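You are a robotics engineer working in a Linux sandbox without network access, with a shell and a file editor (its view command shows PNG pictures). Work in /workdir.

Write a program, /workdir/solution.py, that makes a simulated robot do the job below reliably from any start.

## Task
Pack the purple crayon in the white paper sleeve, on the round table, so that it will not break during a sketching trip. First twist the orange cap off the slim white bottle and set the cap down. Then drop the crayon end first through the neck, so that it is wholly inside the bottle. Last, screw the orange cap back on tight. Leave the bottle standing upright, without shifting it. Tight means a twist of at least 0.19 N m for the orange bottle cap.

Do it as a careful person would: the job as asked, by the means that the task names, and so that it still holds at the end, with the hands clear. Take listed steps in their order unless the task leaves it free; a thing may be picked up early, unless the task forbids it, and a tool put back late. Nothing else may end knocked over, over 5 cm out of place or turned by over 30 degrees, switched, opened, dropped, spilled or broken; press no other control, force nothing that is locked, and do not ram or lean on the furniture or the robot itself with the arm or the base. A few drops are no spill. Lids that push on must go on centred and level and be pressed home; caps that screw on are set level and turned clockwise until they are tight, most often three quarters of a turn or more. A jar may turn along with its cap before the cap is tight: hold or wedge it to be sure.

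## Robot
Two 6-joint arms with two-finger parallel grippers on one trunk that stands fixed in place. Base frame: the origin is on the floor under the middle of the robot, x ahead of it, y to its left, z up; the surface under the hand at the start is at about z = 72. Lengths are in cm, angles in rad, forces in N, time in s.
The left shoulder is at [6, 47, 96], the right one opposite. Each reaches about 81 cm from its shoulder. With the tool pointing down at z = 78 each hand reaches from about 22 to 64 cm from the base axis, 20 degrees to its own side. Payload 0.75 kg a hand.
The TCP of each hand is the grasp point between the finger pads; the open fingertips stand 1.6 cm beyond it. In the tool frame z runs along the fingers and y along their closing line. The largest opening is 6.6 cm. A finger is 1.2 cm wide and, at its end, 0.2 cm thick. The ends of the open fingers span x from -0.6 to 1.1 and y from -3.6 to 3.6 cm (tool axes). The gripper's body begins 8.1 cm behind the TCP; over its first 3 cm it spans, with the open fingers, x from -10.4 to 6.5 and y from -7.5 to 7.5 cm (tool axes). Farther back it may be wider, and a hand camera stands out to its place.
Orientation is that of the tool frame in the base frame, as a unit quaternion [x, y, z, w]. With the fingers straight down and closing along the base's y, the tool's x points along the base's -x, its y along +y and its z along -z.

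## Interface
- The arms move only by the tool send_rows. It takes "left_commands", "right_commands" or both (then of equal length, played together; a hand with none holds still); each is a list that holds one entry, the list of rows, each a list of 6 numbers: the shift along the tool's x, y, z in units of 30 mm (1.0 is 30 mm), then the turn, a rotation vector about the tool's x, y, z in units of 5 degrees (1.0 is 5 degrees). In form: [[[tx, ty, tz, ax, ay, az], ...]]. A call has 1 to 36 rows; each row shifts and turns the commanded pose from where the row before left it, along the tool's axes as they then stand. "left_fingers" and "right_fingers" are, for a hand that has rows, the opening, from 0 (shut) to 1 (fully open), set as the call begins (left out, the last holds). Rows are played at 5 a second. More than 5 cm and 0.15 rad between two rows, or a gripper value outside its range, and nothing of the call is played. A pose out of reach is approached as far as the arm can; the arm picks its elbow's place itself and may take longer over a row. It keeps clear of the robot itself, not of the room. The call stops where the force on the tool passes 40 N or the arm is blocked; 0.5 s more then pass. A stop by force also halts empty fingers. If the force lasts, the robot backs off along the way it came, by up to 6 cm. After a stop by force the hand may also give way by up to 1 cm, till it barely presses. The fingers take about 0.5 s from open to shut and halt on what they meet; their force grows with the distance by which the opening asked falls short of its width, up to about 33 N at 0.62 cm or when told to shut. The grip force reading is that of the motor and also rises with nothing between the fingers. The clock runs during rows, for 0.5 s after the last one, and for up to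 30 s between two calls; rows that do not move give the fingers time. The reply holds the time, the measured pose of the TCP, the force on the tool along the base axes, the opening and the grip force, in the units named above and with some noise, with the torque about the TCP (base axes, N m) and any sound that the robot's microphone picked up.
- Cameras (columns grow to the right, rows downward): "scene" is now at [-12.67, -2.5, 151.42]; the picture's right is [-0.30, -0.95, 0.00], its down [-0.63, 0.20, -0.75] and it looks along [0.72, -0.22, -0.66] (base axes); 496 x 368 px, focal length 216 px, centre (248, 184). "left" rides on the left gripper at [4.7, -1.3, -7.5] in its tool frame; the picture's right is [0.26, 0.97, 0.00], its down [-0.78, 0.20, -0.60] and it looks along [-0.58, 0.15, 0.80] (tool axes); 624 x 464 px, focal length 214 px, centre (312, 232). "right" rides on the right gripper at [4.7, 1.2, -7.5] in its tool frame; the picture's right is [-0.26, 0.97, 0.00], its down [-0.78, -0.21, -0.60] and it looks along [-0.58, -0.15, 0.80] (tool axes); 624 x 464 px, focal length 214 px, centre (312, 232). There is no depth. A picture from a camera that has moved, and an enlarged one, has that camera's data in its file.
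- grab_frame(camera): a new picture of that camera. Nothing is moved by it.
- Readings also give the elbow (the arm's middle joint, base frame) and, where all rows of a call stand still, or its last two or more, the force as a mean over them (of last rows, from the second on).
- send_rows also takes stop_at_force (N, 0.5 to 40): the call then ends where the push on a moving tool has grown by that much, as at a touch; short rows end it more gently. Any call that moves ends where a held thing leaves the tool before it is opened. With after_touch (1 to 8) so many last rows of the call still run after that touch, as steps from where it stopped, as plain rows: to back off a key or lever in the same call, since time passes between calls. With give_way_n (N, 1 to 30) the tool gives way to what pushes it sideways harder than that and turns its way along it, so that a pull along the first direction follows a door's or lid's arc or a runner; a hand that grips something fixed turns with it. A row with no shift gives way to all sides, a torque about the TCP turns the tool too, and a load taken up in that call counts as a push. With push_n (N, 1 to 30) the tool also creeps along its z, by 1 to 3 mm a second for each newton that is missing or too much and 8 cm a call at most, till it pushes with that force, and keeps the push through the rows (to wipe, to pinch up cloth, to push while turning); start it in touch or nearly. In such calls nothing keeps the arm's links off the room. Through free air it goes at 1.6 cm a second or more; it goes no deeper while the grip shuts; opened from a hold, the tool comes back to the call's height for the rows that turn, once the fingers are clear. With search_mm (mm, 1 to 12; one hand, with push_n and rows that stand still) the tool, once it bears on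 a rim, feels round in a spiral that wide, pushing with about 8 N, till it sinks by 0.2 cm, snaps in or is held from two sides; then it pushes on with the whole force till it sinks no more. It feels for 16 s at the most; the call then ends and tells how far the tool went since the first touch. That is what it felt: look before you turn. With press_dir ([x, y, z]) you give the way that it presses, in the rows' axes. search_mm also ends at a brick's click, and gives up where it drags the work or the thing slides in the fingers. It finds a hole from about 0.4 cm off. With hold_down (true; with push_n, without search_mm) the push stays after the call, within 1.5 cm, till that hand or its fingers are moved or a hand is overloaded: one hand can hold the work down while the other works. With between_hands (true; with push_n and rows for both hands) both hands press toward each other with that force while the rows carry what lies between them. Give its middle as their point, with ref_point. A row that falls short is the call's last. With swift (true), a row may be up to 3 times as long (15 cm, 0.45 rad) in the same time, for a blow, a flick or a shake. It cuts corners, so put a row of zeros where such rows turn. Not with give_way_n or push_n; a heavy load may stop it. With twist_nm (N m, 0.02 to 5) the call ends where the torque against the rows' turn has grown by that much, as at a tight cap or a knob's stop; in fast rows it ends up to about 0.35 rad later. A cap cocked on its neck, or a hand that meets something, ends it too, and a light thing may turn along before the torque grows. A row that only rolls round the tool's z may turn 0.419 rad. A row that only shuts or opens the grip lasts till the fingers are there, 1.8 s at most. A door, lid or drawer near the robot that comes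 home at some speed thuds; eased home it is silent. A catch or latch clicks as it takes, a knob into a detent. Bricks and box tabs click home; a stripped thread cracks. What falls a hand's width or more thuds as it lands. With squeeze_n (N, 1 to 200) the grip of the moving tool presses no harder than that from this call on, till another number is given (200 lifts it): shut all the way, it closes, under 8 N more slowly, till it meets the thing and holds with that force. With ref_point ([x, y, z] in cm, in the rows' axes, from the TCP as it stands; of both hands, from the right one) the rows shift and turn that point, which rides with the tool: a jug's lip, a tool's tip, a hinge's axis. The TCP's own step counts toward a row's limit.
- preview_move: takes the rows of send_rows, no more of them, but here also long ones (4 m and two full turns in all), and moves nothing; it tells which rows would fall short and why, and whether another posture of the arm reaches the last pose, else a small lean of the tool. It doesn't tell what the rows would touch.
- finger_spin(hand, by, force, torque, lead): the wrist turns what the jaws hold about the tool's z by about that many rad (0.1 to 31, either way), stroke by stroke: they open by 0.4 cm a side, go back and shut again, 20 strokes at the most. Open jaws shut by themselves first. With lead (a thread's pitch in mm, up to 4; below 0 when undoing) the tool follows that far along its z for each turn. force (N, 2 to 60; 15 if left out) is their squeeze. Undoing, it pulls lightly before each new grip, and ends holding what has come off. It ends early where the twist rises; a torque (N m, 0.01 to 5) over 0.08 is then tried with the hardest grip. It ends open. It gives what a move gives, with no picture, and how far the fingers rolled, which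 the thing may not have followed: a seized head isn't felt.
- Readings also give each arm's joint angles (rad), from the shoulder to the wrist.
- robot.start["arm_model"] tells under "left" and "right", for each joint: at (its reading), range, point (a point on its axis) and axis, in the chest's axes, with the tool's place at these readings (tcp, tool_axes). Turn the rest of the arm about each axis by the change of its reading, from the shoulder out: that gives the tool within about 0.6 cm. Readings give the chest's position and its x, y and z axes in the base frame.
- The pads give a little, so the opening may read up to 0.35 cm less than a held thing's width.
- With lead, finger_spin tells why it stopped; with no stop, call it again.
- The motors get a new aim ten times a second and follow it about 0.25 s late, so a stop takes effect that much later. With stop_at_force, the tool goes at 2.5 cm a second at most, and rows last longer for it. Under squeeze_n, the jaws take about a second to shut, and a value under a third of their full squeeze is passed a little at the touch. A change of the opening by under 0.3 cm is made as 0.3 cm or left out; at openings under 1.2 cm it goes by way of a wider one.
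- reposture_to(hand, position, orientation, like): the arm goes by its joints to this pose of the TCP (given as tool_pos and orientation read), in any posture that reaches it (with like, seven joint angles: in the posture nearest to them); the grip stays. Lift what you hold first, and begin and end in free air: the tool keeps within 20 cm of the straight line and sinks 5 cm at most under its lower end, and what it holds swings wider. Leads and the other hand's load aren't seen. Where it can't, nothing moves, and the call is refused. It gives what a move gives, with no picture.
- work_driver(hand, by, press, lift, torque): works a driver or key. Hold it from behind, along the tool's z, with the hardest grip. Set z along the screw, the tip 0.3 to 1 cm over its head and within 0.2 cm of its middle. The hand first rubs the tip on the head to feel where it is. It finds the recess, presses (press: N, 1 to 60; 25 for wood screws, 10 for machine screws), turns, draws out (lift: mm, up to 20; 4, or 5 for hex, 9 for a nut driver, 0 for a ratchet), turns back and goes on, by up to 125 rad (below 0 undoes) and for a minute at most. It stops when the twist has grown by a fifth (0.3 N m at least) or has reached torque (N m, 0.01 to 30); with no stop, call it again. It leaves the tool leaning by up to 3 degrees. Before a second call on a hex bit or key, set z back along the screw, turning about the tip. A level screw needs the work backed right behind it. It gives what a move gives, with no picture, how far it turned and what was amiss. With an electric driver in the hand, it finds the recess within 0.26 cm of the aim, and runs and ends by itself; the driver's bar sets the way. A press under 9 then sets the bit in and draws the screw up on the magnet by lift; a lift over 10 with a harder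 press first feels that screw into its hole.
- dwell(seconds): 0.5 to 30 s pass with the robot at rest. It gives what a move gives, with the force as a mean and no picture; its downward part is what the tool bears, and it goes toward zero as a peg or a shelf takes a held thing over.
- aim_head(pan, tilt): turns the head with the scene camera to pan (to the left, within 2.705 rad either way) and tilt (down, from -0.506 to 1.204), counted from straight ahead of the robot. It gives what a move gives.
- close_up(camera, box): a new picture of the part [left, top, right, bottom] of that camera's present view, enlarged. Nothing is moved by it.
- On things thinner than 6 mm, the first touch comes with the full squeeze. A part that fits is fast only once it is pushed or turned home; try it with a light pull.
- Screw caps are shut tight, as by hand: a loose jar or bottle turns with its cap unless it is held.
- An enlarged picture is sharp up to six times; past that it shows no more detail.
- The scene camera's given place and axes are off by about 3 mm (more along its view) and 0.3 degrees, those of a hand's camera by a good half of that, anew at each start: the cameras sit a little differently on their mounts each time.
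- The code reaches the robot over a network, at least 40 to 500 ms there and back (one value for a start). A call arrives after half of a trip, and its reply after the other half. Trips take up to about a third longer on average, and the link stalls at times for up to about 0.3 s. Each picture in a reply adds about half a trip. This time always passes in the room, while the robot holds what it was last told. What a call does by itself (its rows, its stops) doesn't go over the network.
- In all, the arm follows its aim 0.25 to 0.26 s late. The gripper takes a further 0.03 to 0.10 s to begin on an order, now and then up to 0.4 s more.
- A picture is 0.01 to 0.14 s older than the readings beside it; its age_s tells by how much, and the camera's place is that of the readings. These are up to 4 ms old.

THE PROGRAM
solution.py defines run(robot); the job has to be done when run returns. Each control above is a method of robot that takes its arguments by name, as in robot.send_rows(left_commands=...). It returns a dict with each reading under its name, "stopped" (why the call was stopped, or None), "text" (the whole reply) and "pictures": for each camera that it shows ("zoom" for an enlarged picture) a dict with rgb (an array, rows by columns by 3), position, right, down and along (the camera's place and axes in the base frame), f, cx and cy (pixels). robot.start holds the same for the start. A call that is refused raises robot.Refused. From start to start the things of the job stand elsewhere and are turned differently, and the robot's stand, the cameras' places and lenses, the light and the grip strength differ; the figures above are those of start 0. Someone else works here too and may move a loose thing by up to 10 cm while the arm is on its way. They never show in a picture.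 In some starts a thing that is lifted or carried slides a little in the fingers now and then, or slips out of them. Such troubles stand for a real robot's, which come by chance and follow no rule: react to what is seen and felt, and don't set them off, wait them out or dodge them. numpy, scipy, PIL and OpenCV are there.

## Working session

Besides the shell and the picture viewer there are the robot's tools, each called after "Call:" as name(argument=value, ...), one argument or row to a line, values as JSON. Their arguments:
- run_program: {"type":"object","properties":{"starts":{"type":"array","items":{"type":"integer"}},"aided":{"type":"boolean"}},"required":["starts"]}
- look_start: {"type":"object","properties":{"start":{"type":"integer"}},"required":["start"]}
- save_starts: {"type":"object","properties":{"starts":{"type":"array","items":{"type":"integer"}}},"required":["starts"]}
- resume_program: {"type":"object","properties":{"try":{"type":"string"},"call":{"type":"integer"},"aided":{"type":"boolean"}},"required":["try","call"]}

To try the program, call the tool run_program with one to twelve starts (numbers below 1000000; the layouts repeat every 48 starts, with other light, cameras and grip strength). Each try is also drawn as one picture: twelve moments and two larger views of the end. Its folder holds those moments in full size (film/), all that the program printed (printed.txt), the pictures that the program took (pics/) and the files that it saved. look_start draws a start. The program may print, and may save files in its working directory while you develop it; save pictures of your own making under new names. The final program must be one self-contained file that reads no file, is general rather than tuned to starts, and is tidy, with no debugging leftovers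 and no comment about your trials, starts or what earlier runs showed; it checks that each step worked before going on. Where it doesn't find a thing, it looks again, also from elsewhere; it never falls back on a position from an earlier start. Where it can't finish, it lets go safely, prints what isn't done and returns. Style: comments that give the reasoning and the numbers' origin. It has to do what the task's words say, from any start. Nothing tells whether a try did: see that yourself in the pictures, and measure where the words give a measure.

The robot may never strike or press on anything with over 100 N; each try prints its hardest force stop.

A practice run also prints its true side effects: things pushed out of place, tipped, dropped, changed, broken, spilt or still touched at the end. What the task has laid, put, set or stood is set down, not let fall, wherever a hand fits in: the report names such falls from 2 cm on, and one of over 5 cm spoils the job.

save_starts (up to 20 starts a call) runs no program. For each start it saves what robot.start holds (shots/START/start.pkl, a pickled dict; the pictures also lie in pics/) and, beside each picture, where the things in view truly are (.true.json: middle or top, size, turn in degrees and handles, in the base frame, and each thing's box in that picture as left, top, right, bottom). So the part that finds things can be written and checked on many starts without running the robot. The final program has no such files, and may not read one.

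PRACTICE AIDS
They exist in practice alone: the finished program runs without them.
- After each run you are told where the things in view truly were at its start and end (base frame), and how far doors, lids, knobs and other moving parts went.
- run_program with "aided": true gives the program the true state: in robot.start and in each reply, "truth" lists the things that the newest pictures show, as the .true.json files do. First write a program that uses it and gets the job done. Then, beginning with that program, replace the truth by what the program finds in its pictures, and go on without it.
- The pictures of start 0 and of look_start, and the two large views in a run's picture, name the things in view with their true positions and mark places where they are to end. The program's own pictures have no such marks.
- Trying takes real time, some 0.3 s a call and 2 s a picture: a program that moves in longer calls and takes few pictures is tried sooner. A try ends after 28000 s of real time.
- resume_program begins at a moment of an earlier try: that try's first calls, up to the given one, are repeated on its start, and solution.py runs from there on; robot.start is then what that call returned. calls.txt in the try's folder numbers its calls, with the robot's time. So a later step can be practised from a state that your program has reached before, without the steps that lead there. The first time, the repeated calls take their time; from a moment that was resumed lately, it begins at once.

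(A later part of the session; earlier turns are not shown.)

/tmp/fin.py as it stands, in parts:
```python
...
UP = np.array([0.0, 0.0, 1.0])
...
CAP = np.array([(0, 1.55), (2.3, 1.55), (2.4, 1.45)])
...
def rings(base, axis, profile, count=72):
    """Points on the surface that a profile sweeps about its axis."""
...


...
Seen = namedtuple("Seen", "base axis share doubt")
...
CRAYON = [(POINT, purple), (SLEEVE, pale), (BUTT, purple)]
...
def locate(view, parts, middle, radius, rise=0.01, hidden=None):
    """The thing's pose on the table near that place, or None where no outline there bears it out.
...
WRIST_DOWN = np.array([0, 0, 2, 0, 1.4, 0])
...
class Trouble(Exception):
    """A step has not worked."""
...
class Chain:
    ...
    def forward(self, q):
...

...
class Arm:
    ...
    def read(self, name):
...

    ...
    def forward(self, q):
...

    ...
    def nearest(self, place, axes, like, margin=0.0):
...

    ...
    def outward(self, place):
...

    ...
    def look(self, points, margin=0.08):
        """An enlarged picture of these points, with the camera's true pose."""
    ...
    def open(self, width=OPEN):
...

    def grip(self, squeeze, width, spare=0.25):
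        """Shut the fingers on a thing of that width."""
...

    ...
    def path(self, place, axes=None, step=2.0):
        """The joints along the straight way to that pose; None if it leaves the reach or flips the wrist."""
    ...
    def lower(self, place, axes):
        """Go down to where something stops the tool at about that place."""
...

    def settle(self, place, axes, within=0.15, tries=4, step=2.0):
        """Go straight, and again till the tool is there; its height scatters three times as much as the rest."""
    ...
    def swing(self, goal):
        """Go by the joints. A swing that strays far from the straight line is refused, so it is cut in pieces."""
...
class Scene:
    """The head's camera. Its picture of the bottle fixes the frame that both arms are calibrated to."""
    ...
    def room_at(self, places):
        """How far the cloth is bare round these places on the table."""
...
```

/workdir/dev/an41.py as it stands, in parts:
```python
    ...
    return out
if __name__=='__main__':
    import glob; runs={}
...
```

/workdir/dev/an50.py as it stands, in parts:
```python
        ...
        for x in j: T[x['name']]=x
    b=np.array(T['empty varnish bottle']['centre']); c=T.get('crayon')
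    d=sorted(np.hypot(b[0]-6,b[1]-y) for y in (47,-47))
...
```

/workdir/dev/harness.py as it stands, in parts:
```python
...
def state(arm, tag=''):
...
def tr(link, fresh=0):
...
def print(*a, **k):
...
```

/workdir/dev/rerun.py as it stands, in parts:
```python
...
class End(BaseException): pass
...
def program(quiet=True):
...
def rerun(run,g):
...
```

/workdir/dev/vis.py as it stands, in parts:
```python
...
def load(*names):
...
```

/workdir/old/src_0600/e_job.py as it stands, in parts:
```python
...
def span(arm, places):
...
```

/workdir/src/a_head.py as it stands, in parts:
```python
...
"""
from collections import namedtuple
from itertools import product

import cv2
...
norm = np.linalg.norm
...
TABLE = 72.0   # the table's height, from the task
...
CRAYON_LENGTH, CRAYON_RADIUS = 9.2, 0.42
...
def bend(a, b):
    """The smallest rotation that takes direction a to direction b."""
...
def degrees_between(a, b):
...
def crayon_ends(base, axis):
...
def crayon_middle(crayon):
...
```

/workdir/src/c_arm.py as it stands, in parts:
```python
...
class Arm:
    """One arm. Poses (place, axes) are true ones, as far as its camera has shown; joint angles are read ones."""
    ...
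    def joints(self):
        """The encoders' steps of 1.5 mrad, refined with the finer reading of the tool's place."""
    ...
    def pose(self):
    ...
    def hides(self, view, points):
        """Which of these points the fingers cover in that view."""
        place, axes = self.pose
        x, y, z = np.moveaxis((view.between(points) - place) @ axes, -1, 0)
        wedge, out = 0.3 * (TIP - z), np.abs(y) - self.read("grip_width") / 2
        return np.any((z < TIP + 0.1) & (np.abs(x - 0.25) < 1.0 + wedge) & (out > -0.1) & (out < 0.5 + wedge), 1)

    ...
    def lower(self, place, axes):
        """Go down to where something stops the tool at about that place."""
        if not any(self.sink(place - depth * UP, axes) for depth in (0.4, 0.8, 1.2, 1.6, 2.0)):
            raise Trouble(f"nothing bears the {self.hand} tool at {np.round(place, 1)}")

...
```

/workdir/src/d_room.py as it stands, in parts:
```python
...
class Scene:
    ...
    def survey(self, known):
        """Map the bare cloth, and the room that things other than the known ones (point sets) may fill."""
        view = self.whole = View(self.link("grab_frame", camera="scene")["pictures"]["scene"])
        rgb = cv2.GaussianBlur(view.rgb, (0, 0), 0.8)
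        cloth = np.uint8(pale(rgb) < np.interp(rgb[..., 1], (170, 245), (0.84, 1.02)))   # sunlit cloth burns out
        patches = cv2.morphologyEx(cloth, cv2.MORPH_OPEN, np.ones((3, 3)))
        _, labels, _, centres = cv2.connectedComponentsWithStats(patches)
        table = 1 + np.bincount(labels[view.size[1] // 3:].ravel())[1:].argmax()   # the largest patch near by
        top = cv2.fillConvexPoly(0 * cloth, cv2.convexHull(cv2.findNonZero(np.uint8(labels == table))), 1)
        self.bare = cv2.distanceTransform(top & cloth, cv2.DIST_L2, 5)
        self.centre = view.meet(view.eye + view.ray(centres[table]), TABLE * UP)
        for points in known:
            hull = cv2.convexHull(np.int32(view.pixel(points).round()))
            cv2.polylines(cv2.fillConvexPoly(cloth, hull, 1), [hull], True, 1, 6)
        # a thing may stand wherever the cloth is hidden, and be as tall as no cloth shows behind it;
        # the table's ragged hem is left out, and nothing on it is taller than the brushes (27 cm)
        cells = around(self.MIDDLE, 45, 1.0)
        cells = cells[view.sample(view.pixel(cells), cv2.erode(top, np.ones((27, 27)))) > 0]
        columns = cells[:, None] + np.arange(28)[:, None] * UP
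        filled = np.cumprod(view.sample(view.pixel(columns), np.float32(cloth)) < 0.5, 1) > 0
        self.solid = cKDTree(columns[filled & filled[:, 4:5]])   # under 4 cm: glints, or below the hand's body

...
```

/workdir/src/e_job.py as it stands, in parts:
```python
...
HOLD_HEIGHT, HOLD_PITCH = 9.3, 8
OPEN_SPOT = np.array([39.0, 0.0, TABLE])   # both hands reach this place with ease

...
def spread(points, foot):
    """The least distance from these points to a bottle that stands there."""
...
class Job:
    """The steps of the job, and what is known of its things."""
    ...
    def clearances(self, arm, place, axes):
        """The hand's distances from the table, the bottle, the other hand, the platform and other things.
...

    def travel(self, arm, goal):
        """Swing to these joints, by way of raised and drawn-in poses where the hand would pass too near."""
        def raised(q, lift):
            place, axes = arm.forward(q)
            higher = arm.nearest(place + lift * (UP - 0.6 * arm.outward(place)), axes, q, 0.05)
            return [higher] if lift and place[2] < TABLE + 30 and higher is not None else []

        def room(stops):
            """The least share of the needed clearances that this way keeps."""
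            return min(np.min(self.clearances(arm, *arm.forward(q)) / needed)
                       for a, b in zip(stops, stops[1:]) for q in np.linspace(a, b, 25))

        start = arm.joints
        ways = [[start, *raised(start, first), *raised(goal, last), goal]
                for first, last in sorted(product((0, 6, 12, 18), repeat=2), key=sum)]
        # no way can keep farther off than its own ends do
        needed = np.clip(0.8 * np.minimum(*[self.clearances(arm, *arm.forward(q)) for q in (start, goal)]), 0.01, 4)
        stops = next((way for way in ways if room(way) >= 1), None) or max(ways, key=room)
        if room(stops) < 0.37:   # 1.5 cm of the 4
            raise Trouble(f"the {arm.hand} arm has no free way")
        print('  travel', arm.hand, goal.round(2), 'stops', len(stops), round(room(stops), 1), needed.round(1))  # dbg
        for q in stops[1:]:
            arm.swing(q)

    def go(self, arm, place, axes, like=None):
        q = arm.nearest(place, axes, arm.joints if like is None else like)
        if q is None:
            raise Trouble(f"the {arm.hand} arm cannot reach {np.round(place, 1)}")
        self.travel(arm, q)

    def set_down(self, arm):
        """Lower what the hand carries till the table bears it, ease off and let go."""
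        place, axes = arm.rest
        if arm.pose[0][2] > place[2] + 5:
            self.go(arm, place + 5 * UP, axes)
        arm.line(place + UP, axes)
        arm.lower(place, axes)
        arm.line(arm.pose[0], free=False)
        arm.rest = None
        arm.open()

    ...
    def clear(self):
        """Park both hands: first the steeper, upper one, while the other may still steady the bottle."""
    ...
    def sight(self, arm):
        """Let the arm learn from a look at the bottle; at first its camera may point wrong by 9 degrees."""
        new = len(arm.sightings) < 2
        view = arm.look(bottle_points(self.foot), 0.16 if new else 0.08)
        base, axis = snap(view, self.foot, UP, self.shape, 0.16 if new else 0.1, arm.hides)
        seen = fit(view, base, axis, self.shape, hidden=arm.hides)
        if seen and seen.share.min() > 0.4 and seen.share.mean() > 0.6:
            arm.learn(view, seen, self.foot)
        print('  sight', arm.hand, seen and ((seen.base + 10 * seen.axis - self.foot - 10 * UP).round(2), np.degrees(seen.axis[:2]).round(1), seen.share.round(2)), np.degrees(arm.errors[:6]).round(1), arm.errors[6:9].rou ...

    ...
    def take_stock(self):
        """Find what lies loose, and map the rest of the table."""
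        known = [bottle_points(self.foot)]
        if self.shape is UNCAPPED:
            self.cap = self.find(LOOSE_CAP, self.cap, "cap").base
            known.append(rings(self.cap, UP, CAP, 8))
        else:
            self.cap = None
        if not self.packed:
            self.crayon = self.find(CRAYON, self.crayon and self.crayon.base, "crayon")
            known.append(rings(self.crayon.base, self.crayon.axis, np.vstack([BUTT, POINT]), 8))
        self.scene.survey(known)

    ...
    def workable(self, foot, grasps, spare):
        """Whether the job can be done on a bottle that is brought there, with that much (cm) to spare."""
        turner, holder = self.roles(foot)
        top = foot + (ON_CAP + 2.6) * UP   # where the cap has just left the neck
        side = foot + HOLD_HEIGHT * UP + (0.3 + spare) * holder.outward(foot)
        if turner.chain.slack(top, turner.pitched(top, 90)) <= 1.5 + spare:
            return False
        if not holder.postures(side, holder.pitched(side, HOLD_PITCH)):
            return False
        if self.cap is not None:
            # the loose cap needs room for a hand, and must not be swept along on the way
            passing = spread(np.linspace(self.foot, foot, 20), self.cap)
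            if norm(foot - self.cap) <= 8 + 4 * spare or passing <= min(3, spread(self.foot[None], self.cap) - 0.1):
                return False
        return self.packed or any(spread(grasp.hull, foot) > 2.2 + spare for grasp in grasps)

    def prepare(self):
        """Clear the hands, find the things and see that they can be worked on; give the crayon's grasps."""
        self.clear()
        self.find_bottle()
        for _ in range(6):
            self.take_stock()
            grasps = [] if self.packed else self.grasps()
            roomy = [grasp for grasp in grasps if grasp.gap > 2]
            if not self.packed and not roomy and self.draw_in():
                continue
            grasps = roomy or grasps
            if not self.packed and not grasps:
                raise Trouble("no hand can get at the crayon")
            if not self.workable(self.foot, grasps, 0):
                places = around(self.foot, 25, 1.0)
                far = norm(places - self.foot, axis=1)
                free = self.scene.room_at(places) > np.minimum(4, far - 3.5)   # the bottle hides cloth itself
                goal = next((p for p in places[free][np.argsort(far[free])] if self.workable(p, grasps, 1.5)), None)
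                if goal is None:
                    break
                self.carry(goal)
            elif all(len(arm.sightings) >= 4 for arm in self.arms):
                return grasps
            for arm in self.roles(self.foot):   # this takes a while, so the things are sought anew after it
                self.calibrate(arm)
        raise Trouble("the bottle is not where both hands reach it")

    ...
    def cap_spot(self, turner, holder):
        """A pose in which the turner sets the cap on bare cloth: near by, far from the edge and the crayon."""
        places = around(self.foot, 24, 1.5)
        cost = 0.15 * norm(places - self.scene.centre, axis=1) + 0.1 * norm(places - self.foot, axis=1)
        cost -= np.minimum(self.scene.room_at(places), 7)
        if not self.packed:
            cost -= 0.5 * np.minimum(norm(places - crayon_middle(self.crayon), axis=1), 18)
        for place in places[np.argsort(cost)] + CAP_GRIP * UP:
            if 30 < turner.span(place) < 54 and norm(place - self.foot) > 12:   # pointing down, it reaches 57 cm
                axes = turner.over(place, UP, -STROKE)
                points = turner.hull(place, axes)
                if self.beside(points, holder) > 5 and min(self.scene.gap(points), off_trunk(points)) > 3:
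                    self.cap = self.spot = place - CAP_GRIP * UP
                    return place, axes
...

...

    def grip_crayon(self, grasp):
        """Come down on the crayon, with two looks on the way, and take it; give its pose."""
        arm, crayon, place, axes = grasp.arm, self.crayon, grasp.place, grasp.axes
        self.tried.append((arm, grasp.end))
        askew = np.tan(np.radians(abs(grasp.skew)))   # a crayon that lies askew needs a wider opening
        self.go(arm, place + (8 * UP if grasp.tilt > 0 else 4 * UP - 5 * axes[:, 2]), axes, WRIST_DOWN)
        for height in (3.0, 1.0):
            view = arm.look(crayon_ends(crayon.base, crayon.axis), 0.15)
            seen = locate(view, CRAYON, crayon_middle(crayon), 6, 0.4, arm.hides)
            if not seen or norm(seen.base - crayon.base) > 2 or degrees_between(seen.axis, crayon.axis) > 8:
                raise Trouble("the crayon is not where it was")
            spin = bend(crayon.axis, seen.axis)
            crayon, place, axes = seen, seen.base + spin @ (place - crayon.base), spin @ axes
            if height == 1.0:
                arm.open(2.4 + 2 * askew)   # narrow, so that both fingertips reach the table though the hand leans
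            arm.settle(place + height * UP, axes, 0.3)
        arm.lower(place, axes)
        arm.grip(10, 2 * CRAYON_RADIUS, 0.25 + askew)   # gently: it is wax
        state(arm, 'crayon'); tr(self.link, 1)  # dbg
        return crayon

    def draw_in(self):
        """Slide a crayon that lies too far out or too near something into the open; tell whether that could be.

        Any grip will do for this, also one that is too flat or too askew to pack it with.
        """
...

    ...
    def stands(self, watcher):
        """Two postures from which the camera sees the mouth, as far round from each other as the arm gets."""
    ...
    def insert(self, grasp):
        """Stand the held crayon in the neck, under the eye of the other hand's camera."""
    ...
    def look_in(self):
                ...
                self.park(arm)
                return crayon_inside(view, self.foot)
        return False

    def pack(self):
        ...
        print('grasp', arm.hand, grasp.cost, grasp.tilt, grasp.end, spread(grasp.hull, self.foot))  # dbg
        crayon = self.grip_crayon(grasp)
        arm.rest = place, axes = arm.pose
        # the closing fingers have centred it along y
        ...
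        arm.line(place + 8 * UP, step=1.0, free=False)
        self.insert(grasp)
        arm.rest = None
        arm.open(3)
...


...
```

```bash
cd /workdir; cat > dev/an54.py <<'EOF'
import sys; sys.path.insert(0,'/workdir/dev')
from rerun import *
g=program(); Job=g['Job']; UP=g['UP']
_t=Job.travel
def t(self,arm,goal):
    try: return _t(self,arm,goal)
    except g['Trouble'] as e:
        if 'free way' not in str(e): raise
        start=arm.joints
        print('start',start,'goal',goal,arm.forward(goal)[0],'foot',self.foot)
        print(self.clearances(arm,*arm.forward(start)),self.clearances(arm,*arm.forward(goal)))
        for lift in (0,6,12,18):
            p,a=arm.forward(goal); h=arm.nearest(p+lift*(UP-0.6*arm.outward(p)),a,goal,0.05)
            print(lift,h)
            if h is not None:
                for a_,b_ in ((start,h),(h,goal)):
                    print('   ',np.min([self.clearances(arm,*arm.forward(q)) for q in np.linspace(a_,b_,25)],0))
        raise End('x')
Job.travel=t
print(rerun(sys.argv[1],g)[0])
EOF
python dev/an54.py 045_start97; grep -n "close_up" runs/045_start97/calls.txt | sed -n 30,50p | cut -c1-100; cat dev/show.py
```

```text
start [ 0.5  -0.53  2.18 -0.04  1.46  0.02] goal [ 0.96  0.92  1.01 -0.47  1.47 -0.88] [ 43.06 -11.68  81.69] foot [ 37.19 -18.46  72.  ]
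[29.73 24.05 59.11 23.12  6.5 ] [ 7.87  3.39 30.41 19.71  6.5 ]
0 [ 0.96  0.92  1.01 -0.47  1.47 -0.88]
    [ 7.87  0.67 30.41 19.71  6.5 ]
    [ 7.87  3.39 30.41 19.71  6.5 ]
6 [ 0.97  0.69  1.23 -0.47  1.48 -0.87]
    [13.87  0.   30.62 20.24  6.5 ]
    [ 7.87  0.19 30.18 19.69  6.5 ]
12 [ 0.98  0.5   1.37 -0.46  1.54 -0.89]
    [19.87  4.04 32.34 21.89  6.5 ]
    [ 7.87  0.23 29.96 19.71  6.5 ]
18 [ 1.    0.33  1.44 -0.46  1.64 -0.92]
    [25.87  9.87 34.53 23.12  6.5 ]
    [ 7.87  0.85 29.71 19.71  6.5 ]
x
96:96 116.5 s close_up
99:99 121.1 s close_up
100:100 121.2 s close_up
101:101 121.4 s close_up
102:102 121.5 s close_up
103:103 121.7 s close_up
107:107 126.0 s close_up
110:110 130.6 s close_up
111:111 130.8 s close_up
112:112 130.9 s close_up
113:113 131.3 s close_up
114:114 131.5 s close_up
115:115 131.7 s close_up
116:116 131.8 s close_up
117:117 131.9 s close_up
118:118 132.3 s close_up
119:119 132.5 s close_up
120:120 132.6 s close_up
121:121 132.8 s close_up
122:122 133.0 s close_up
127:127 138.9 s close_up
"""show.py run cols call call ... : pictures of those calls"""
import sys; sys.path.insert(0,'/workdir/dev')
from vis import *
ims=[];cache={}
for a in sys.argv[2:]:
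    if '_' in a: run=a; log=pickle.load(open(f'/workdir/runs/{run}/log.pkl','rb')); continue
    for c,p in log[int(a)][3]['pictures'].items():
        im=np.ascontiguousarray(p['rgb'][:,:,::-1]); cv2.putText(im,f'{run} {a}',(3,14),0,0.5,(0,255,255),1); ims.append(im)
mont(ims,int(sys.argv[1]),w=468,h=348)
```

```bash
cd /workdir; python dev/show.py 3 045_start97 95 96 100 103 107 112
```

```text
(no output)
```

View /workdir/m.png

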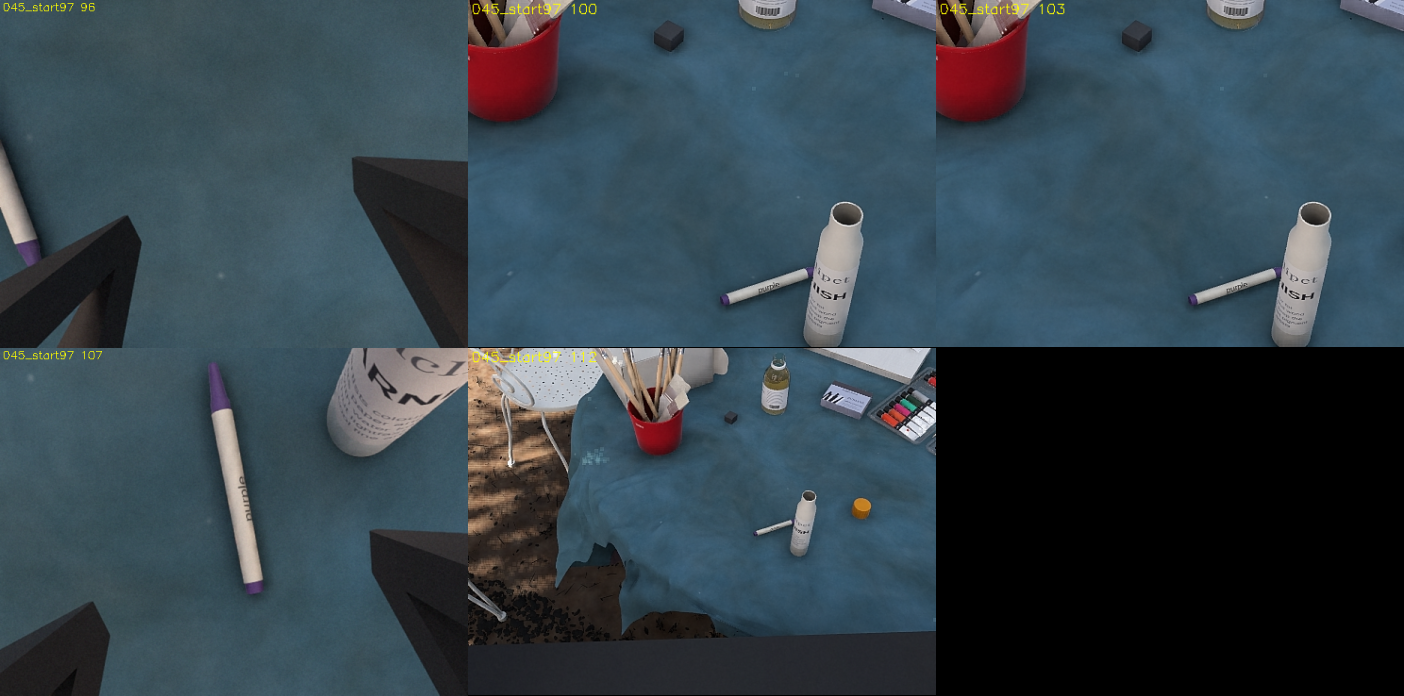

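```bash
cd /workdir; grep -B12 -A6 "stopped in row" runs/045_start102/dbg.txt | cut -c1-260 | head -40
python - <<'EOF'
p='/workdir/src/e_job.py'; s=open(p).read()
old=s[s.index('    def travel(self, arm, goal):'):s.index('    def go(self, arm')]
new='''    def travel(self, arm, goal):
        """Swing to these joints, by way of raised poses where the hand would pass too near something."""
        def over(q):
            """The pose itself and poses over it, drawn in (the reach shrinks with height) or not, by height."""
            place, axes = arm.forward(q)
            higher = [(lift, arm.nearest(place + lift * (UP - draw * arm.outward(place)), axes, q, 0.05))
                      for lift, draw in product((6, 12, 18), (0.6, 0.2, -0.2)) if place[2] < TABLE + 30]
            return [(0, tuple(q))] + [(lift, tuple(q)) for lift, q in higher if q is not None]

        @cache
        def leg(a, b):
            """The least share of the needed clearances that a swing between these joints keeps."""
            between = np.linspace(a, b, 2 + int(12 * np.abs(np.subtract(a, b)).max()))
            return min(np.min(self.clearances(arm, *arm.forward(q)) / needed) for q in between)

        def room(stops):
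            return min(map(leg, stops, stops[1:]))

        start = arm.joints
        # no way can keep farther off than its own ends do
        needed = np.clip(0.8 * np.minimum(*[self.clearances(arm, *arm.forward(q)) for q in (start, goal)]), 0.01, 4)
        pairs = sorted(product(over(start), over(goal)), key=lambda pair: pair[0][0] + pair[1][0])
        ways = [(tuple(start), first, last, tuple(goal)) for (_, first), (_, last) in pairs]
        stops = next((way for way in ways if room(way) >= 1), None) or max(ways, key=room)
        if room(stops) < 0.37:   # 1.5 cm of the 4
            raise Trouble(f"the {arm.hand} arm has no free way")
        print('  travel', arm.hand, goal.round(2), 'stops', len(set(stops)), round(room(stops), 1), needed.round(1))  # dbg
        for before, q in zip(stops, stops[1:]):
            if q != before:
                arm.swing(np.array(q))

'''
s=s.replace(old,new)
old=s[s.index('    def grip_crayon(self, grasp):'):s.index('    def draw_in(self):')]
new='''    def grip_crayon(self, grasp):
        """Come down on the crayon, with two looks on the way, and take it; give its pose and the leading end."""
        arm, crayon, place, axes, end = grasp.arm, self.crayon, grasp.place, grasp.axes, grasp.end
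        self.tried.append((arm, end))
        askew = np.tan(np.radians(abs(grasp.skew)))   # a crayon that lies askew needs a wider opening
        self.go(arm, place + (8 * UP if grasp.tilt > 0 else 4 * UP - 5 * axes[:, 2]), axes, WRIST_DOWN)
        for height in (3.0, 1.0):
            view, middle = arm.look(crayon_ends(crayon.base, crayon.axis), 0.15), crayon_middle(crayon)
            seen = locate(view, CRAYON, middle, 6, 0.4, arm.hides)
            # where the bottle hides an end from the head's camera, that may have taken one end for the other
            flip = -1 if seen and seen.axis @ crayon.axis < 0 else 1
            if not seen or norm(crayon_middle(seen) - middle) > 2 or degrees_between(flip * seen.axis, crayon.axis) > 8:
                raise Trouble("the crayon is not where it was")
            spin = bend(crayon.axis, flip * seen.axis)
            crayon, end = seen, flip * end
            place, axes = crayon_middle(seen) + spin @ (place - middle), spin @ axes
            if height == 1.0:
                arm.open(2.4 + 2 * askew)   # narrow, so that both fingertips reach the table though the hand leans
            arm.settle(place + height * UP, axes, 0.3)
        arm.lower(place, axes)
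        arm.grip(10, 2 * CRAYON_RADIUS, 0.25 + askew)   # gently: it is wax
        state(arm, 'crayon'); tr(self.link, 1)  # dbg
        return crayon, end

'''
s=s.replace(old,new)
s=s.replace("        crayon = self.grip_crayon(grasp)\n","        crayon, end = self.grip_crayon(grasp)\n").replace("        self.insert(grasp)\n","        self.insert(grasp._replace(end=end))\n")
open(p,'w').write(s)
p='/workdir/src/a_head.py'; s=open(p).read()
s=s.replace("from collections import namedtuple\n","from collections import namedtuple\nfrom functools import cache\n")
open(p,'w').write(s)
EOF
```

```text
    settle right [-0.03  0.14  0.05] [ 0.24  0.07 -0.03]
#73 cap right t 91.0 pos [ 40.41 -11.75  87.47] F [1.9, 0.7, 0.4] M [0.11, 0.11, -0.1] w 2.97 32.5 q [0.824, 0.52, 0.0, 1.447, -0.068, 1.169, 2.805]
   truth [('empty ', [39.2, -12.7, 79.7], 160.0, 1), ('orange', [39.0, -12.7, 86.8], 160.0, 1), ('crayon', [52.0, -0.9, 72.4], 68.0, 0)]
#78 broke right t 97.4 pos [ 40.32 -11.6   87.33] F [-1.8, 0.2, -0.5] M [0.41, -0.24, -0.02] w 2.97 32.7 q [0.824, 0.52, 0.0, 1.454, -0.059, 1.157, 2.203]
   truth [('empty ', [39.2, -12.6, 79.5], 163.0, 1), ('orange', [39.0, -12.6, 86.7], -166.0, 2), ('crayon', [52.0, -0.9, 72.4], 68.0, 0)]
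#84 undone right t 111.8 pos [ 40.31 -11.86  87.65] F [-1.8, -0.1, -1.7] M [-0.17, 0.13, -0.09] w 2.93 33.8 q [0.824, 0.518, 0.0, 1.445, -0.066, 1.182, -2.798]
   truth [('empty ', [39.2, -12.6, 79.5], 163.0, 1), ('orange', [39.1, -12.6, 87.0], -75.0, 1), ('crayon', [52.0, -0.9, 72.4], 68.0, 0)]
#86 lifted right t 113.6 pos [ 40.35 -11.81  88.42] F [10.2, 9.5, 0.2] M [-0.23, 0.33, -0.02] w 2.93 32.9 q [0.824, 0.515, 0.0, 1.424, -0.066, 1.211, -2.796]
#86  left t 113.6 pos [ 40.7  -12.16  81.26] F [-1.2, 1.4, 0.7] M [0.03, 0.04, 0.02] w 2.6 32.9 q [1.068, 1.023, 0.0, 1.405, -0.026, -0.733, -0.077]
   truth [('empty ', [39.2, -12.6, 79.5], 163.0, 1), ('orange', [39.1, -12.6, 87.7], -75.0, 1), ('crayon', [52.0, -0.9, 72.4], 68.0, 0)]
  travel right [ 0.66  0.29  2.21 -0.05  0.66 -2.8 ] stops 3 1.1 [4.  2.9 1.9 4.  4. ]
    sink [-0.08 -0.09  0.31] [-7.6, -5.6, 12.1]
  #94 send_rows stopped in row 5 (right hand): the force on the tool passed its limit at 40 N (the readings are from after the stop); the commanded pose is now the measured one ['stopped in row 5 (right hand): the force on the tool passed its limit at 40 N (th
uncap: the right arm was stopped: stopped in row 5 (right hand): the force on the tool passed its limit at 40 N (the readings are from after the stop); the commanded pose is now the measured one
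    sink [0.22 0.05 0.32] [-0.7, 0.1, -1.9]
    sink [0.33 0.18 0.71] [-7.0, -6.1, 4.9]
  travel right [ 0.48 -0.56  2.18 -0.05  1.54  0.03] stops 2 1.6 [4. 4. 4. 4. 4.]
  travel left [-0.49 -0.53  2.15  0.02  1.51  0.08] stops 2 0.9 [3.9 4.  4.  4.  2.1]
    locate 2 None
    locate 2 (([ 40.54, -12.23,  72.  ]), ([1.  , 0.65]))
```

```bash
cd /workdir; sed -i 's/for depth in (0.4, 0.8, 1.2, 1.6, 2.0))/for depth in np.arange(0.4, 2.3, 0.3))/' src/c_arm.py; cat > dev/kinsim.py <<'EOF'
"""Planning only: ideal arms, true poses in place of pictures. usage: kinsim.py first count"""
import sys,os; os.environ['OMP_NUM_THREADS']=os.environ['OPENBLAS_NUM_THREADS']='1'
sys.path.insert(0,'/workdir/dev')
from rerun import *
import glob,json,traceback
cv2.setNumThreads(0)
def surveys():
    """first survey picture of a logged run per layout"""
    f='/workdir/dev/surveys.pkl'
    if os.path.exists(f): return pickle.load(open(f,'rb'))
    out={}
    for d in sorted(glob.glob('/workdir/runs/03[1-7]*')+glob.glob('/workdir/runs/04[25]*')):
        n=int(d.split('start')[1])%48
        try: log=pickle.load(open(d+'/log.pkl','rb'))
        except Exception: continue
        i=next((i for i,e in enumerate(log) if e[0]=='grab_frame'),None)
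        if i is None or 'truth' not in log[0][3]: continue
        T={t['name']:t for t in log[0][3]['truth']}
        out[n]=(log[0][3],log[i][3],T)
    pickle.dump(out,open(f,'wb')); return out
S=surveys()
g=program(); Job,Arm,Scene,Seen,Trouble,UP,norm=[g[k] for k in 'Job Arm Scene Seen Trouble UP norm'.split()]
W={}
g['state']=g['tr']=lambda *a,**k:None
def seen(b,a=UP,n=2): return Seen(np.array(b,float),np.array(a,float),np.ones(n),None)
_joints=Arm.joints.fget
Arm.joints=property(lambda s: s.__dict__['q'].copy() if 'q' in s.__dict__ else _joints(s))
def setq(s,q):
    s.__dict__['q']=np.array(q); W['near']=min(W['near'],9)
    if s.__dict__.get('has')=='bottle': W['foot']=np.append((s.pose[0]+s.off)[:2],72)
    if s.__dict__.get('has')=='cap': W['cap']=np.append(s.pose[0][:2],72)
    if s.__dict__.get('has')=='crayon': W['crayon']=seen(np.append((s.pose[0]+s.off)[:2],72.42),W['crayon'].axis,3)
def swing(s,q): setq(s,q)
def line(s,place,axes=None,step=2.0,free=True):
    p=s.path(place,axes,step)
    if p is None: raise Trouble(f"no straight way {s.hand} in "+' < '.join(f.name for f in traceback.extract_stack()[-2:-5:-1]))
    setq(s,p[-1])
def opn(s,width=6.6):
    s.w=width; has=s.__dict__.pop('has',None); p=s.pose[0]
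    if has=='cap': W['capped']=p[2]>80
    if has=='crayon' and p[2]>80: W['inside']=True
def grip(s,sq,width,spare=0.25):
    s.w=width; p=s.pose[0]
    s.has={3.0:'bottle',3.1:'cap'}.get(width,'crayon')
    s.off=(W['foot'] if s.has=='bottle' else W['crayon'].base)-p
def read(s,name):
    if name=='grip_width': return s.__dict__.get('w',6.6)
    if name=='moment': return [0,0,W['twist']]
    return s.link.now[f'{s.hand}_{name}']
def roll(s,by,rate,rise=0):
    q=s.joints; q[5]+=by; setq(s,q)
    if s.__dict__.get('has')=='cap': W['turned']=max(W['turned']+by,0); W['twist']=0.4*(by>0 and W['turned']>4.6)
def sink(s,place,axes):
    s.line(place,axes,0.4); return False
def lower(s,place,axes):
    here=s.joints; s.line(place-0.8*UP,axes,0.4); setq(s,here); s.line(place,axes,0.4)
Arm.swing,Arm.line,Arm.open,Arm.grip,Arm.read,Arm.roll,Arm.sink,Arm.lower=swing,line,opn,grip,read,roll,sink,lower
Arm.check_grip=Arm.nudge=lambda *a,**k:None
def look(s,*a): W['looker']=s
Arm.look=look
Job.sight=lambda s,arm: arm.sightings.append(0)
def truth_of(parts):
    if parts is g['CRAYON']: return None if W['inside'] else W['crayon']
    if parts is g['LOOSE_CAP']: return seen(W['cap'],n=1)
    return seen(W['foot']) if (parts is g['CAPPED'])==W['capped'] else None
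def locate(view,parts,*a,**k):
    if parts is g['CRAYON'] and W['move'] is not None:
        c=W['crayon']; W['crayon']=seen(c.base+W['move'],c.axis,3); W['move']=None
    return truth_of(parts)
g['locate']=locate
def fit(view,base,axis,parts,*a,**k):
    if parts is g['LOOSE_CAP']:
        p,ax=W['looker'].pose; return seen(p+ax@W['looker'].load[0],-ax[:,2],1)
    return seen(W['foot'])
g['fit']=fit; g['crayon_inside']=lambda *a: W['inside']
Scene.zoom=lambda *a,**k:None
Scene.find=lambda s,parts,*a: truth_of(parts)
Scene.find_near=Scene.find
_survey=Scene.survey
def survey(s,known):
    if s.solid is None: _survey(s,W['known'])
Scene.survey=survey
def watch(s,watcher,arm):
    p,ax=arm.pose; return None,p+arm.load@ax.T
def gauge(s,watcher,arm,stands):
    stands.reverse(); s.travel(watcher,stands[0]); return watch(s,watcher,arm)[1]
Job.watch,Job.gauge=watch,gauge
for name in ('carry','draw_in'):
    def wrap(f,name=name):
        def h(s,*a):
            r=f(s,*a); W['log'].append(name+('' if r is None else str(r))); return r
        return h
    setattr(Job,name,wrap(getattr(Job,name)))
def attempt(step,tries=g['attempt'].__defaults__[0]):
    for _ in range(tries):
        try: step(); return True
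        except Exception as e:
            where=[f.name for f in traceback.extract_tb(e.__traceback__)][2:]
            W['log'].append(f'{step.__name__}: {"" if isinstance(e,Trouble) else "CRASH "+repr(e)}{e} @{"/".join(where)}')
    W['ok']=False
    return False
g['attempt']=attempt
def case(seed):
    r=np.random.default_rng(seed); n=r.choice(sorted(S)); start,frame,T=S[n]
    class R:
        Refused=RuntimeError
        def grab_frame(s,**k): return frame
    R.start=start
    def crayon_at(c,yaw):
        a=np.array([np.cos(yaw),np.sin(yaw),0]); return seen(np.array([c[0],c[1],72.42])-4.6*a,a,3)
    foot0=np.array(T['empty varnish bottle']['centre'][:2]+[72.]); c0=crayon_at(T['crayon']['centre'],np.radians(T['crayon']['yaw']))
    W.clear(); W.update(known=[g['bottle_points'](foot0),g['rings'](c0.base,c0.axis,np.vstack([g['BUTT'],g['POINT']]),8)],log=[],ok=True,capped=True,inside=False,twist=0,turned=4.7,near=9,cap=None)
    sc=Scene(g['Link'](R())); sc.survey(None)
    def free(c,foot):
        e=np.linspace(*g['crayon_ends'](c.base,c.axis),12)
        return g['spread'](e,foot)>1 and sc.room_at(e*[1,1,0]+72*UP).min()>1.0
    while 1:
        foot=foot0 if seed%2 else np.array([r.uniform(33,61),r.uniform(-27,8),72.])
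        c=c0 if seed%2 else crayon_at([r.uniform(29,57),r.uniform(-13,20)],r.uniform(-3.14,3.14))
        if seed%2 or sc.room_at(foot[None])[0]>4 and free(c,foot) and g['spread'](g['crayon_middle'](c)[None],foot)>4: break
    while 1:
        a=r.uniform(0,6.28); move=r.uniform(4,10)*np.array([np.cos(a),np.sin(a),0])
        if free(seen(c.base+move,c.axis),foot): break
    W.update(foot=foot,crayon=c,move=move if seed%4 else None)
    head=f'{seed} layout {n} foot {foot[:2].round(1)} crayon {g["crayon_middle"](c)[:2].round(1)} yaw {np.degrees(np.arctan2(c.axis[1],c.axis[0])):.0f} moved to {(g["crayon_middle"](c)+move)[:2].round(1) if seed%4 else None}'
    g['run'](R())
    log=[l for l in W['log'] if 'not where it was' not in l]
    return W['ok'] and W['inside'] and W['capped'] and norm(W['foot']-foot)<0.7, head, log
if __name__=='__main__':
    from multiprocessing import Pool
    seeds=range(int(sys.argv[1]),int(sys.argv[1])+int(sys.argv[2])); bad=odd=0
    with Pool(os.cpu_count()) as P:
        for ok,head,log in P.imap(case,seeds):
            tr=[l for l in log if ':' in l]; bad+=not ok; odd+=bool(tr)
            if not ok or tr:
                print('OK ' if ok else 'BAD',head,[l for l in log if ':' not in l])
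                for l in dict.fromkeys(tr): print('      ',tr.count(l),l[:170])
    print('bad',bad,'with troubles',odd,'of',len(seeds))
EOF
nproc; time python dev/kinsim.py 0 8
```

```text
2
bad 0 with troubles 0 of 8
real	0m7.068s
user	0m7.277s
sys	0m1.728s
```

```bash
cd /workdir; time python dev/kinsim.py 8 400 | cut -c1-230
```

```text
BAD 146 layout 30 foot [36.1 -1.7] crayon [ 31.4 -10.6] yaw 158 moved to [29.  -6.6] ['carry', 'carry']
       5 recap: the left arm cannot reach down at [ 46.6 -21.2  73.9] @fetch_cap/hull/over
BAD 257 layout 27 foot [ 49.4 -19.2] crayon [52.5  5.3] yaw -77 moved to [61.5  1.6] ['draw_inFalse', 'draw_inFalse', 'draw_inFalse', 'draw_inFalse']
       4 uncap: no hand can get at the crayon @prepare
BAD 375 layout 7 foot [ 53.1 -13.8] crayon [ 42.  -12.4] yaw -130 moved to [42.7 -4.3] ['carry', 'carry', 'carry']
       5 recap: the left arm cannot reach down at [ 54.1 -25.8  73.9] @fetch_cap/hull/over
bad 3 with troubles 3 of 400
real	2m47.787s
user	5m27.460s
sys	0m2.083s
```

```bash
cd /workdir; python - <<'EOF'
p='/workdir/src/e_job.py'; s=open(p).read()
old=s[s.index("        if self.cap is not None:\n            # the loose cap needs room"):s.index("        return self.packed or any(spread(grasp.hull, foot)")]
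new='''        if self.cap is not None:
            # the turner has to get at the loose cap, and the bottle must not sweep it along on the way
            if turner.span(self.cap) > DOWN_REACH or norm(foot - self.cap) < 8 + 4 * spare:
                return False
            if spread(np.linspace(self.foot, foot, 20), self.cap) < min(3, spread(self.foot[None], self.cap) - 0.1):
                return False
'''
s=s.replace(old,new)
s=s.replace("            if 30 < turner.span(place) < 54 and norm(place - self.foot) > 12:   # pointing down, it reaches 57 cm\n",
"            if 30 < turner.span(place) < DOWN_REACH - 3 and norm(place - self.foot) > 12:\n")
s=s.replace("OPEN_SPOT = np.array","DOWN_REACH = 57   # how far from its shoulder a hand can work while it points straight down\nOPEN_SPOT = np.array")
open(p,'w').write(s)
EOF
for s in 146 375; do python dev/kinsim.py $s 1; done; time python dev/kinsim.py 1000 1200 | cut -c1-230
```

```text
bad 0 with troubles 0 of 1
bad 0 with troubles 0 of 1
BAD 1014 layout 23 foot [49.4  4.4] crayon [56.8  3.9] yaw -96 moved to [61.1 -2.7] ['draw_inFalse', 'draw_inFalse', 'draw_inFalse', 'draw_inFalse', 'draw_inFalse']
       5 uncap: no hand can get at the crayon @prepare
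BAD 1070 layout 3 foot [36.7  1.5] crayon [55.  10.9] yaw -34 moved to [61.8  4.1] ['draw_inFalse', 'draw_inFalse', 'draw_inFalse', 'draw_inFalse']
       4 pack: no hand can get at the crayon @prepare
BAD 1082 layout 20 foot [ 42.7 -14. ] crayon [50.8  2.1] yaw -95 moved to [58.9  5.5] ['draw_inFalse', 'draw_inFalse', 'draw_inFalse', 'draw_inFalse']
       4 pack: no hand can get at the crayon @prepare
BAD 1354 layout 33 foot [ 50.2 -14.5] crayon [54.8  4.6] yaw 20 moved to [62.5  4. ] ['carry', 'draw_inFalse', 'draw_inFalse', 'draw_inFalse', 'draw_inFalse', 'carry']
       4 pack: no hand can get at the crayon @prepare
BAD 1394 layout 1 foot [42.1  3.3] crayon [54.6  3.4] yaw -101 moved to [58.4  5.3] ['draw_inFalse', 'draw_inFalse', 'draw_inFalse', 'draw_inFalse']
       4 uncap: no hand can get at the crayon @prepare
BAD 1399 layout 26 foot [ 50.2 -17. ] crayon [ 36.4 -11. ] yaw 130 moved to [ 41.7 -10.6] ['carry']
       1 pack: the right arm has no free way @insert/go/travel
       3 pack: the right arm has no free way @clear/park/set_down/go/travel
       5 put_back: the right arm has no free way @clear/park/set_down/go/travel
       5 clear: the right arm has no free way @park/set_down/go/travel
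BAD 1481 layout 27 foot [ 49.4 -19.2] crayon [52.5  5.3] yaw -77 moved to [57.   5.8] ['draw_inFalse', 'draw_inFalse', 'draw_inFalse', 'draw_inFalse']
       4 uncap: no hand can get at the crayon @prepare
BAD 1549 layout 27 foot [ 49.4 -19.2] crayon [52.5  5.3] yaw -77 moved to [57.6  7. ] ['draw_inFalse', 'draw_inFalse', 'draw_inFalse', 'draw_inFalse']
       4 uncap: no hand can get at the crayon @prepare
BAD 1565 layout 5 foot [36.3 -7.4] crayon [49.4  8.6] yaw -103 moved to [56.2  8.1] ['draw_inFalse', 'draw_inFalse', 'draw_inFalse', 'draw_inFalse']
       4 pack: no hand can get at the crayon @prepare
BAD 1582 layout 28 foot [49.5  5.3] crayon [54.3  9.5] yaw -115 moved to [50.9  1.4] ['draw_inFalse', 'draw_inFalse', 'draw_inFalse', 'draw_inFalse', 'draw_inFalse']
       5 uncap: no hand can get at the crayon @prepare
BAD 1677 layout 6 foot [55.2 -7.2] crayon [52.  -0.9] yaw 68 moved to [59.9  3.3] ['carry', 'draw_inFalse', 'draw_inFalse', 'draw_inFalse', 'draw_inFalse', 'carry']
       4 pack: no hand can get at the crayon @prepare
BAD 1719 layout 32 foot [44.1 -3.5] crayon [37.6 -6.8] yaw -48 moved to [43.3 -7.5] ['carry', 'carry']
       1 pack: the right arm has no free way @insert/go/travel
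       3 pack: the right arm has no free way @clear/park/set_down/go/travel
       5 put_back: the right arm has no free way @clear/park/set_down/go/travel
       5 clear: the right arm has no free way @park/set_down/go/travel
BAD 1820 layout 24 foot [53.5 -0.6] crayon [46.2 -5.6] yaw -63 moved to None ['carry']
       1 pack: the left arm has no free way @insert/go/travel
       4 pack: the left arm has no free way @clear/park/set_down/go/travel
       5 put_back: the left arm has no free way @clear/park/set_down/go/travel
       5 clear: the left arm has no free way @park/set_down/go/travel
BAD 1900 layout 27 foot [51.3 -5. ] crayon [44.  -7.1] yaw 133 moved to None ['carry']
       1 pack: the left arm has no free way @insert/go/travel
       4 pack: the left arm has no free way @clear/park/set_down/go/travel
       5 put_back: the left arm has no free way @clear/park/set_down/go/travel
       5 clear: the left arm has no free way @park/set_down/go/travel
BAD 2021 layout 27 foot [ 49.4 -19.2] crayon [52.5  5.3] yaw -77 moved to [59.5  2.6] ['draw_inFalse', 'draw_inFalse', 'draw_inFalse', 'draw_inFalse']
       4 uncap: no hand can get at the crayon @prepare
BAD 2058 layout 20 foot [ 45.7 -10.8] crayon [55.9 -1. ] yaw -22 moved to [62.4 -5.5] ['draw_inFalse', 'draw_inFalse', 'draw_inFalse', 'draw_inFalse']
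       4 pack: no hand can get at the crayon @prepare
BAD 2128 layout 25 foot [57.3 -0.3] crayon [48.6  6.8] yaw 76 moved to None ['carry']
       1 pack: the right arm has no free way @insert/go/travel
       4 pack: the right arm has no free way @clear/park/set_down/go/travel
       5 put_back: the right arm has no free way @clear/park/set_down/go/travel
       5 clear: the right arm has no free way @park/set_down/go/travel
bad 17 with troubles 17 of 1200
real	8m27.151s
user	16m15.152s
sys	0m6.247s
```

```bash
cd /workdir; cat > dev/an55.py <<'EOF'
import sys; sys.path.insert(0,'/workdir/dev')
from kinsim import *
_t=Job.travel
def t(self,arm,goal):
    try: return _t(self,arm,goal)
    except Trouble as e:
        start=arm.joints
        print('start',start,arm.pose[0],'goal',goal,arm.forward(goal)[0],'foot',self.foot)
        print(self.clearances(arm,*arm.forward(start)),self.clearances(arm,*arm.forward(goal)))
        raise End('x')
Job.travel=t
for s in sys.argv[1:]:
    try: case(int(s))
    except End: pass
EOF
python dev/an55.py 1399 1719 1820 1900 2128
```

```text
start [ 1.02  0.84  1.17 -0.51  1.34 -1.08] [40.59 -9.26 81.69] goal [ 0.55  0.14  2.06 -1.39 -0.35  1.17] [ 45.46 -15.03  97.33] foot [ 46.2 -14.   72. ]
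[ 7.88  0.   28.61 15.2   6.5 ] [19.    3.   45.69 26.59  6.5 ]
start [0.6  0.88 1.08 0.54 1.3  1.26] [44.46 -8.75 81.69] goal [ 0.69  0.25  1.89 -1.66 -0.55  1.32] [39.8  -5.73 97.33] foot [40.1 -4.5 72. ]
[ 7.88  0.   43.39 25.23  6.5 ] [19.    3.   36.73 24.06  6.5 ]
start [-0.88  0.89  1.07 -0.18  0.68 -2.8 ] [45.46 -4.06 81.69] goal [-1.08  0.75  1.05  0.97  0.62 -1.19] [46.39 -9.04 97.33] foot [47.5  -9.65 72.  ]
[ 7.88  0.   32.46 21.71  6.5 ] [19.    3.   20.   24.79  6.5 ]
start [-0.99  0.88  1.09  0.13  0.66  2.9 ] [42.87 -5.8  81.69] goal [-1.09  0.75  1.04  0.97  0.62 -1.18] [46.17 -9.36 97.33] foot [47.28 -9.97 72.  ]
[ 7.87  0.   29.46 16.91  6.5 ] [19.    3.   19.69 24.66  6.5 ]
start [0.83 0.96 0.93 0.25 0.76 2.49] [47.87  4.16 81.68] goal [ 0.86  0.76  0.98  0.7   0.48 -0.82] [47.87 10.48 98.33] foot [48.32 11.66 72.  ]
[ 7.57  0.   33.04 24.13  4.7 ] [19.    3.   24.14 29.86  3.73]
```

```bash
cd /workdir; python - <<'EOF'
p='/workdir/src/e_job.py'; s=open(p).read()
old=s[s.index("        if self.cap is not None:\n            # the turner has to"):s.index("    def prepare(self):")]
new='''
        def keeps_off(points, least):
            """Whether the bottle ends that far from these points, and does not sweep them along on its way."""
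            gaps = [spread(points, place) for place in np.linspace(self.foot, foot, 20)]
            return gaps[-1] > least and min(gaps) > min(1.5, gaps[0] - 0.1)

        if self.cap is not None:   # the turner has to get at it
            if turner.span(self.cap) > DOWN_REACH or not keeps_off(rings(self.cap, UP, CAP, 8), 5 + 4 * spare):
                return False
        return self.packed or (any(spread(grasp.hull, foot) > 2.2 + spare for grasp in grasps)
                               and keeps_off(np.linspace(*crayon_ends(*self.crayon[:2]), 10), 0.8 + spare))

'''
s=s.replace(old,new)
s=s.replace('''        if arm.pose[0][2] > place[2] + 5:
            self.go(arm, place + 5 * UP, axes)
''','''        off = arm.pose[0] - place
        if off[2] > 5 and norm(off[:2]) > 2:
            self.go(arm, place + 5 * UP, axes)
''')
open(p,'w').write(s)
EOF
for s in 1399 1719 1820 1900 2128; do python dev/kinsim.py $s 1; done; time python dev/kinsim.py 3000 1200 | cut -c1-230 | grep -v "no hand can get"
```

```text
bad 0 with troubles 0 of 1
bad 0 with troubles 0 of 1
bad 0 with troubles 0 of 1
bad 0 with troubles 0 of 1
bad 0 with troubles 0 of 1
BAD 3163 layout 5 foot [36.3 -7.4] crayon [49.4  8.6] yaw -103 moved to [55.4  7.5] ['draw_inFalse', 'draw_inFalse', 'draw_inFalse', 'draw_inFalse']
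BAD 3198 layout 10 foot [43.1 -8.4] crayon [31.   7.1] yaw -7 moved to [33.7  0.8] ['draw_inFalse', 'draw_inFalse', 'draw_inFalse', 'draw_inFalse', 'draw_inFalse']
BAD 3452 layout 25 foot [ 49.5 -17. ] crayon [ 45.9 -12.2] yaw -123 moved to None []
       5 uncap: the bottle is not where both hands reach it @prepare
BAD 3459 layout 27 foot [ 49.4 -19.2] crayon [52.5  5.3] yaw -77 moved to [59. -1.] ['draw_inFalse', 'draw_inFalse', 'draw_inFalse', 'draw_inFalse']
BAD 3460 layout 7 foot [54.8 -1.6] crayon [48.   1.1] yaw 145 moved to None []
       5 uncap: the bottle is not where both hands reach it @prepare
BAD 3466 layout 29 foot [40.4  2.6] crayon [52.4  3.5] yaw 109 moved to [55.7 -2.8] ['draw_inFalse', 'draw_inFalse', 'draw_inFalse', 'draw_inFalse', 'draw_inFalse']
BAD 3500 layout 8 foot [56.4 -7.5] crayon [51.6 -3.3] yaw 109 moved to None []
       5 uncap: the bottle is not where both hands reach it @prepare
BAD 3564 layout 6 foot [46.3  2.9] crayon [31.3 10.6] yaw 140 moved to None ['carry', 'carry']
       5 uncap: there is no bare place for the cap @cap_spot
BAD 3567 layout 32 foot [44.1 -3.5] crayon [37.6 -6.8] yaw -48 moved to [41.7 -6.9] ['carry', 'carry']
       4 pack: the bottle is not where both hands reach it @prepare
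BAD 3599 layout 6 foot [55.2 -7.2] crayon [52.  -0.9] yaw 68 moved to [60.7  2.2] ['carry', 'draw_inFalse', 'draw_inFalse', 'draw_inFalse', 'draw_inFalse', 'carry']
BAD 3633 layout 6 foot [55.2 -7.2] crayon [52.  -0.9] yaw 68 moved to [58.7  0.4] ['carry', 'draw_inFalse', 'draw_inFalse', 'draw_inFalse', 'draw_inFalse', 'carry']
BAD 3694 layout 24 foot [ 55.4 -17.3] crayon [55.7 -1.9] yaw 80 moved to [62.3 -2.3] ['carry', 'draw_inFalse', 'draw_inFalse', 'draw_inFalse', 'draw_inFalse', 'carry']
BAD 3846 layout 3 foot [ 50.3 -12.8] crayon [51. -5.] yaw -17 moved to [58.3 -4. ] ['draw_inFalse', 'draw_inFalse', 'draw_inFalse', 'draw_inFalse']
BAD 3986 layout 17 foot [48.3  4.6] crayon [42.6  0.2] yaw 113 moved to [43.   6.2] ['carry', 'carry']
       4 pack: the bottle is not where both hands reach it @prepare
BAD 4098 layout 10 foot [43.1 -9.2] crayon [53.6 -3.2] yaw -32 moved to [62.8 -5.9] ['draw_inFalse', 'draw_inFalse', 'draw_inFalse', 'draw_inFalse']
bad 15 with troubles 15 of 1200
real	8m3.165s
user	15m40.720s
sys	0m5.046s
```

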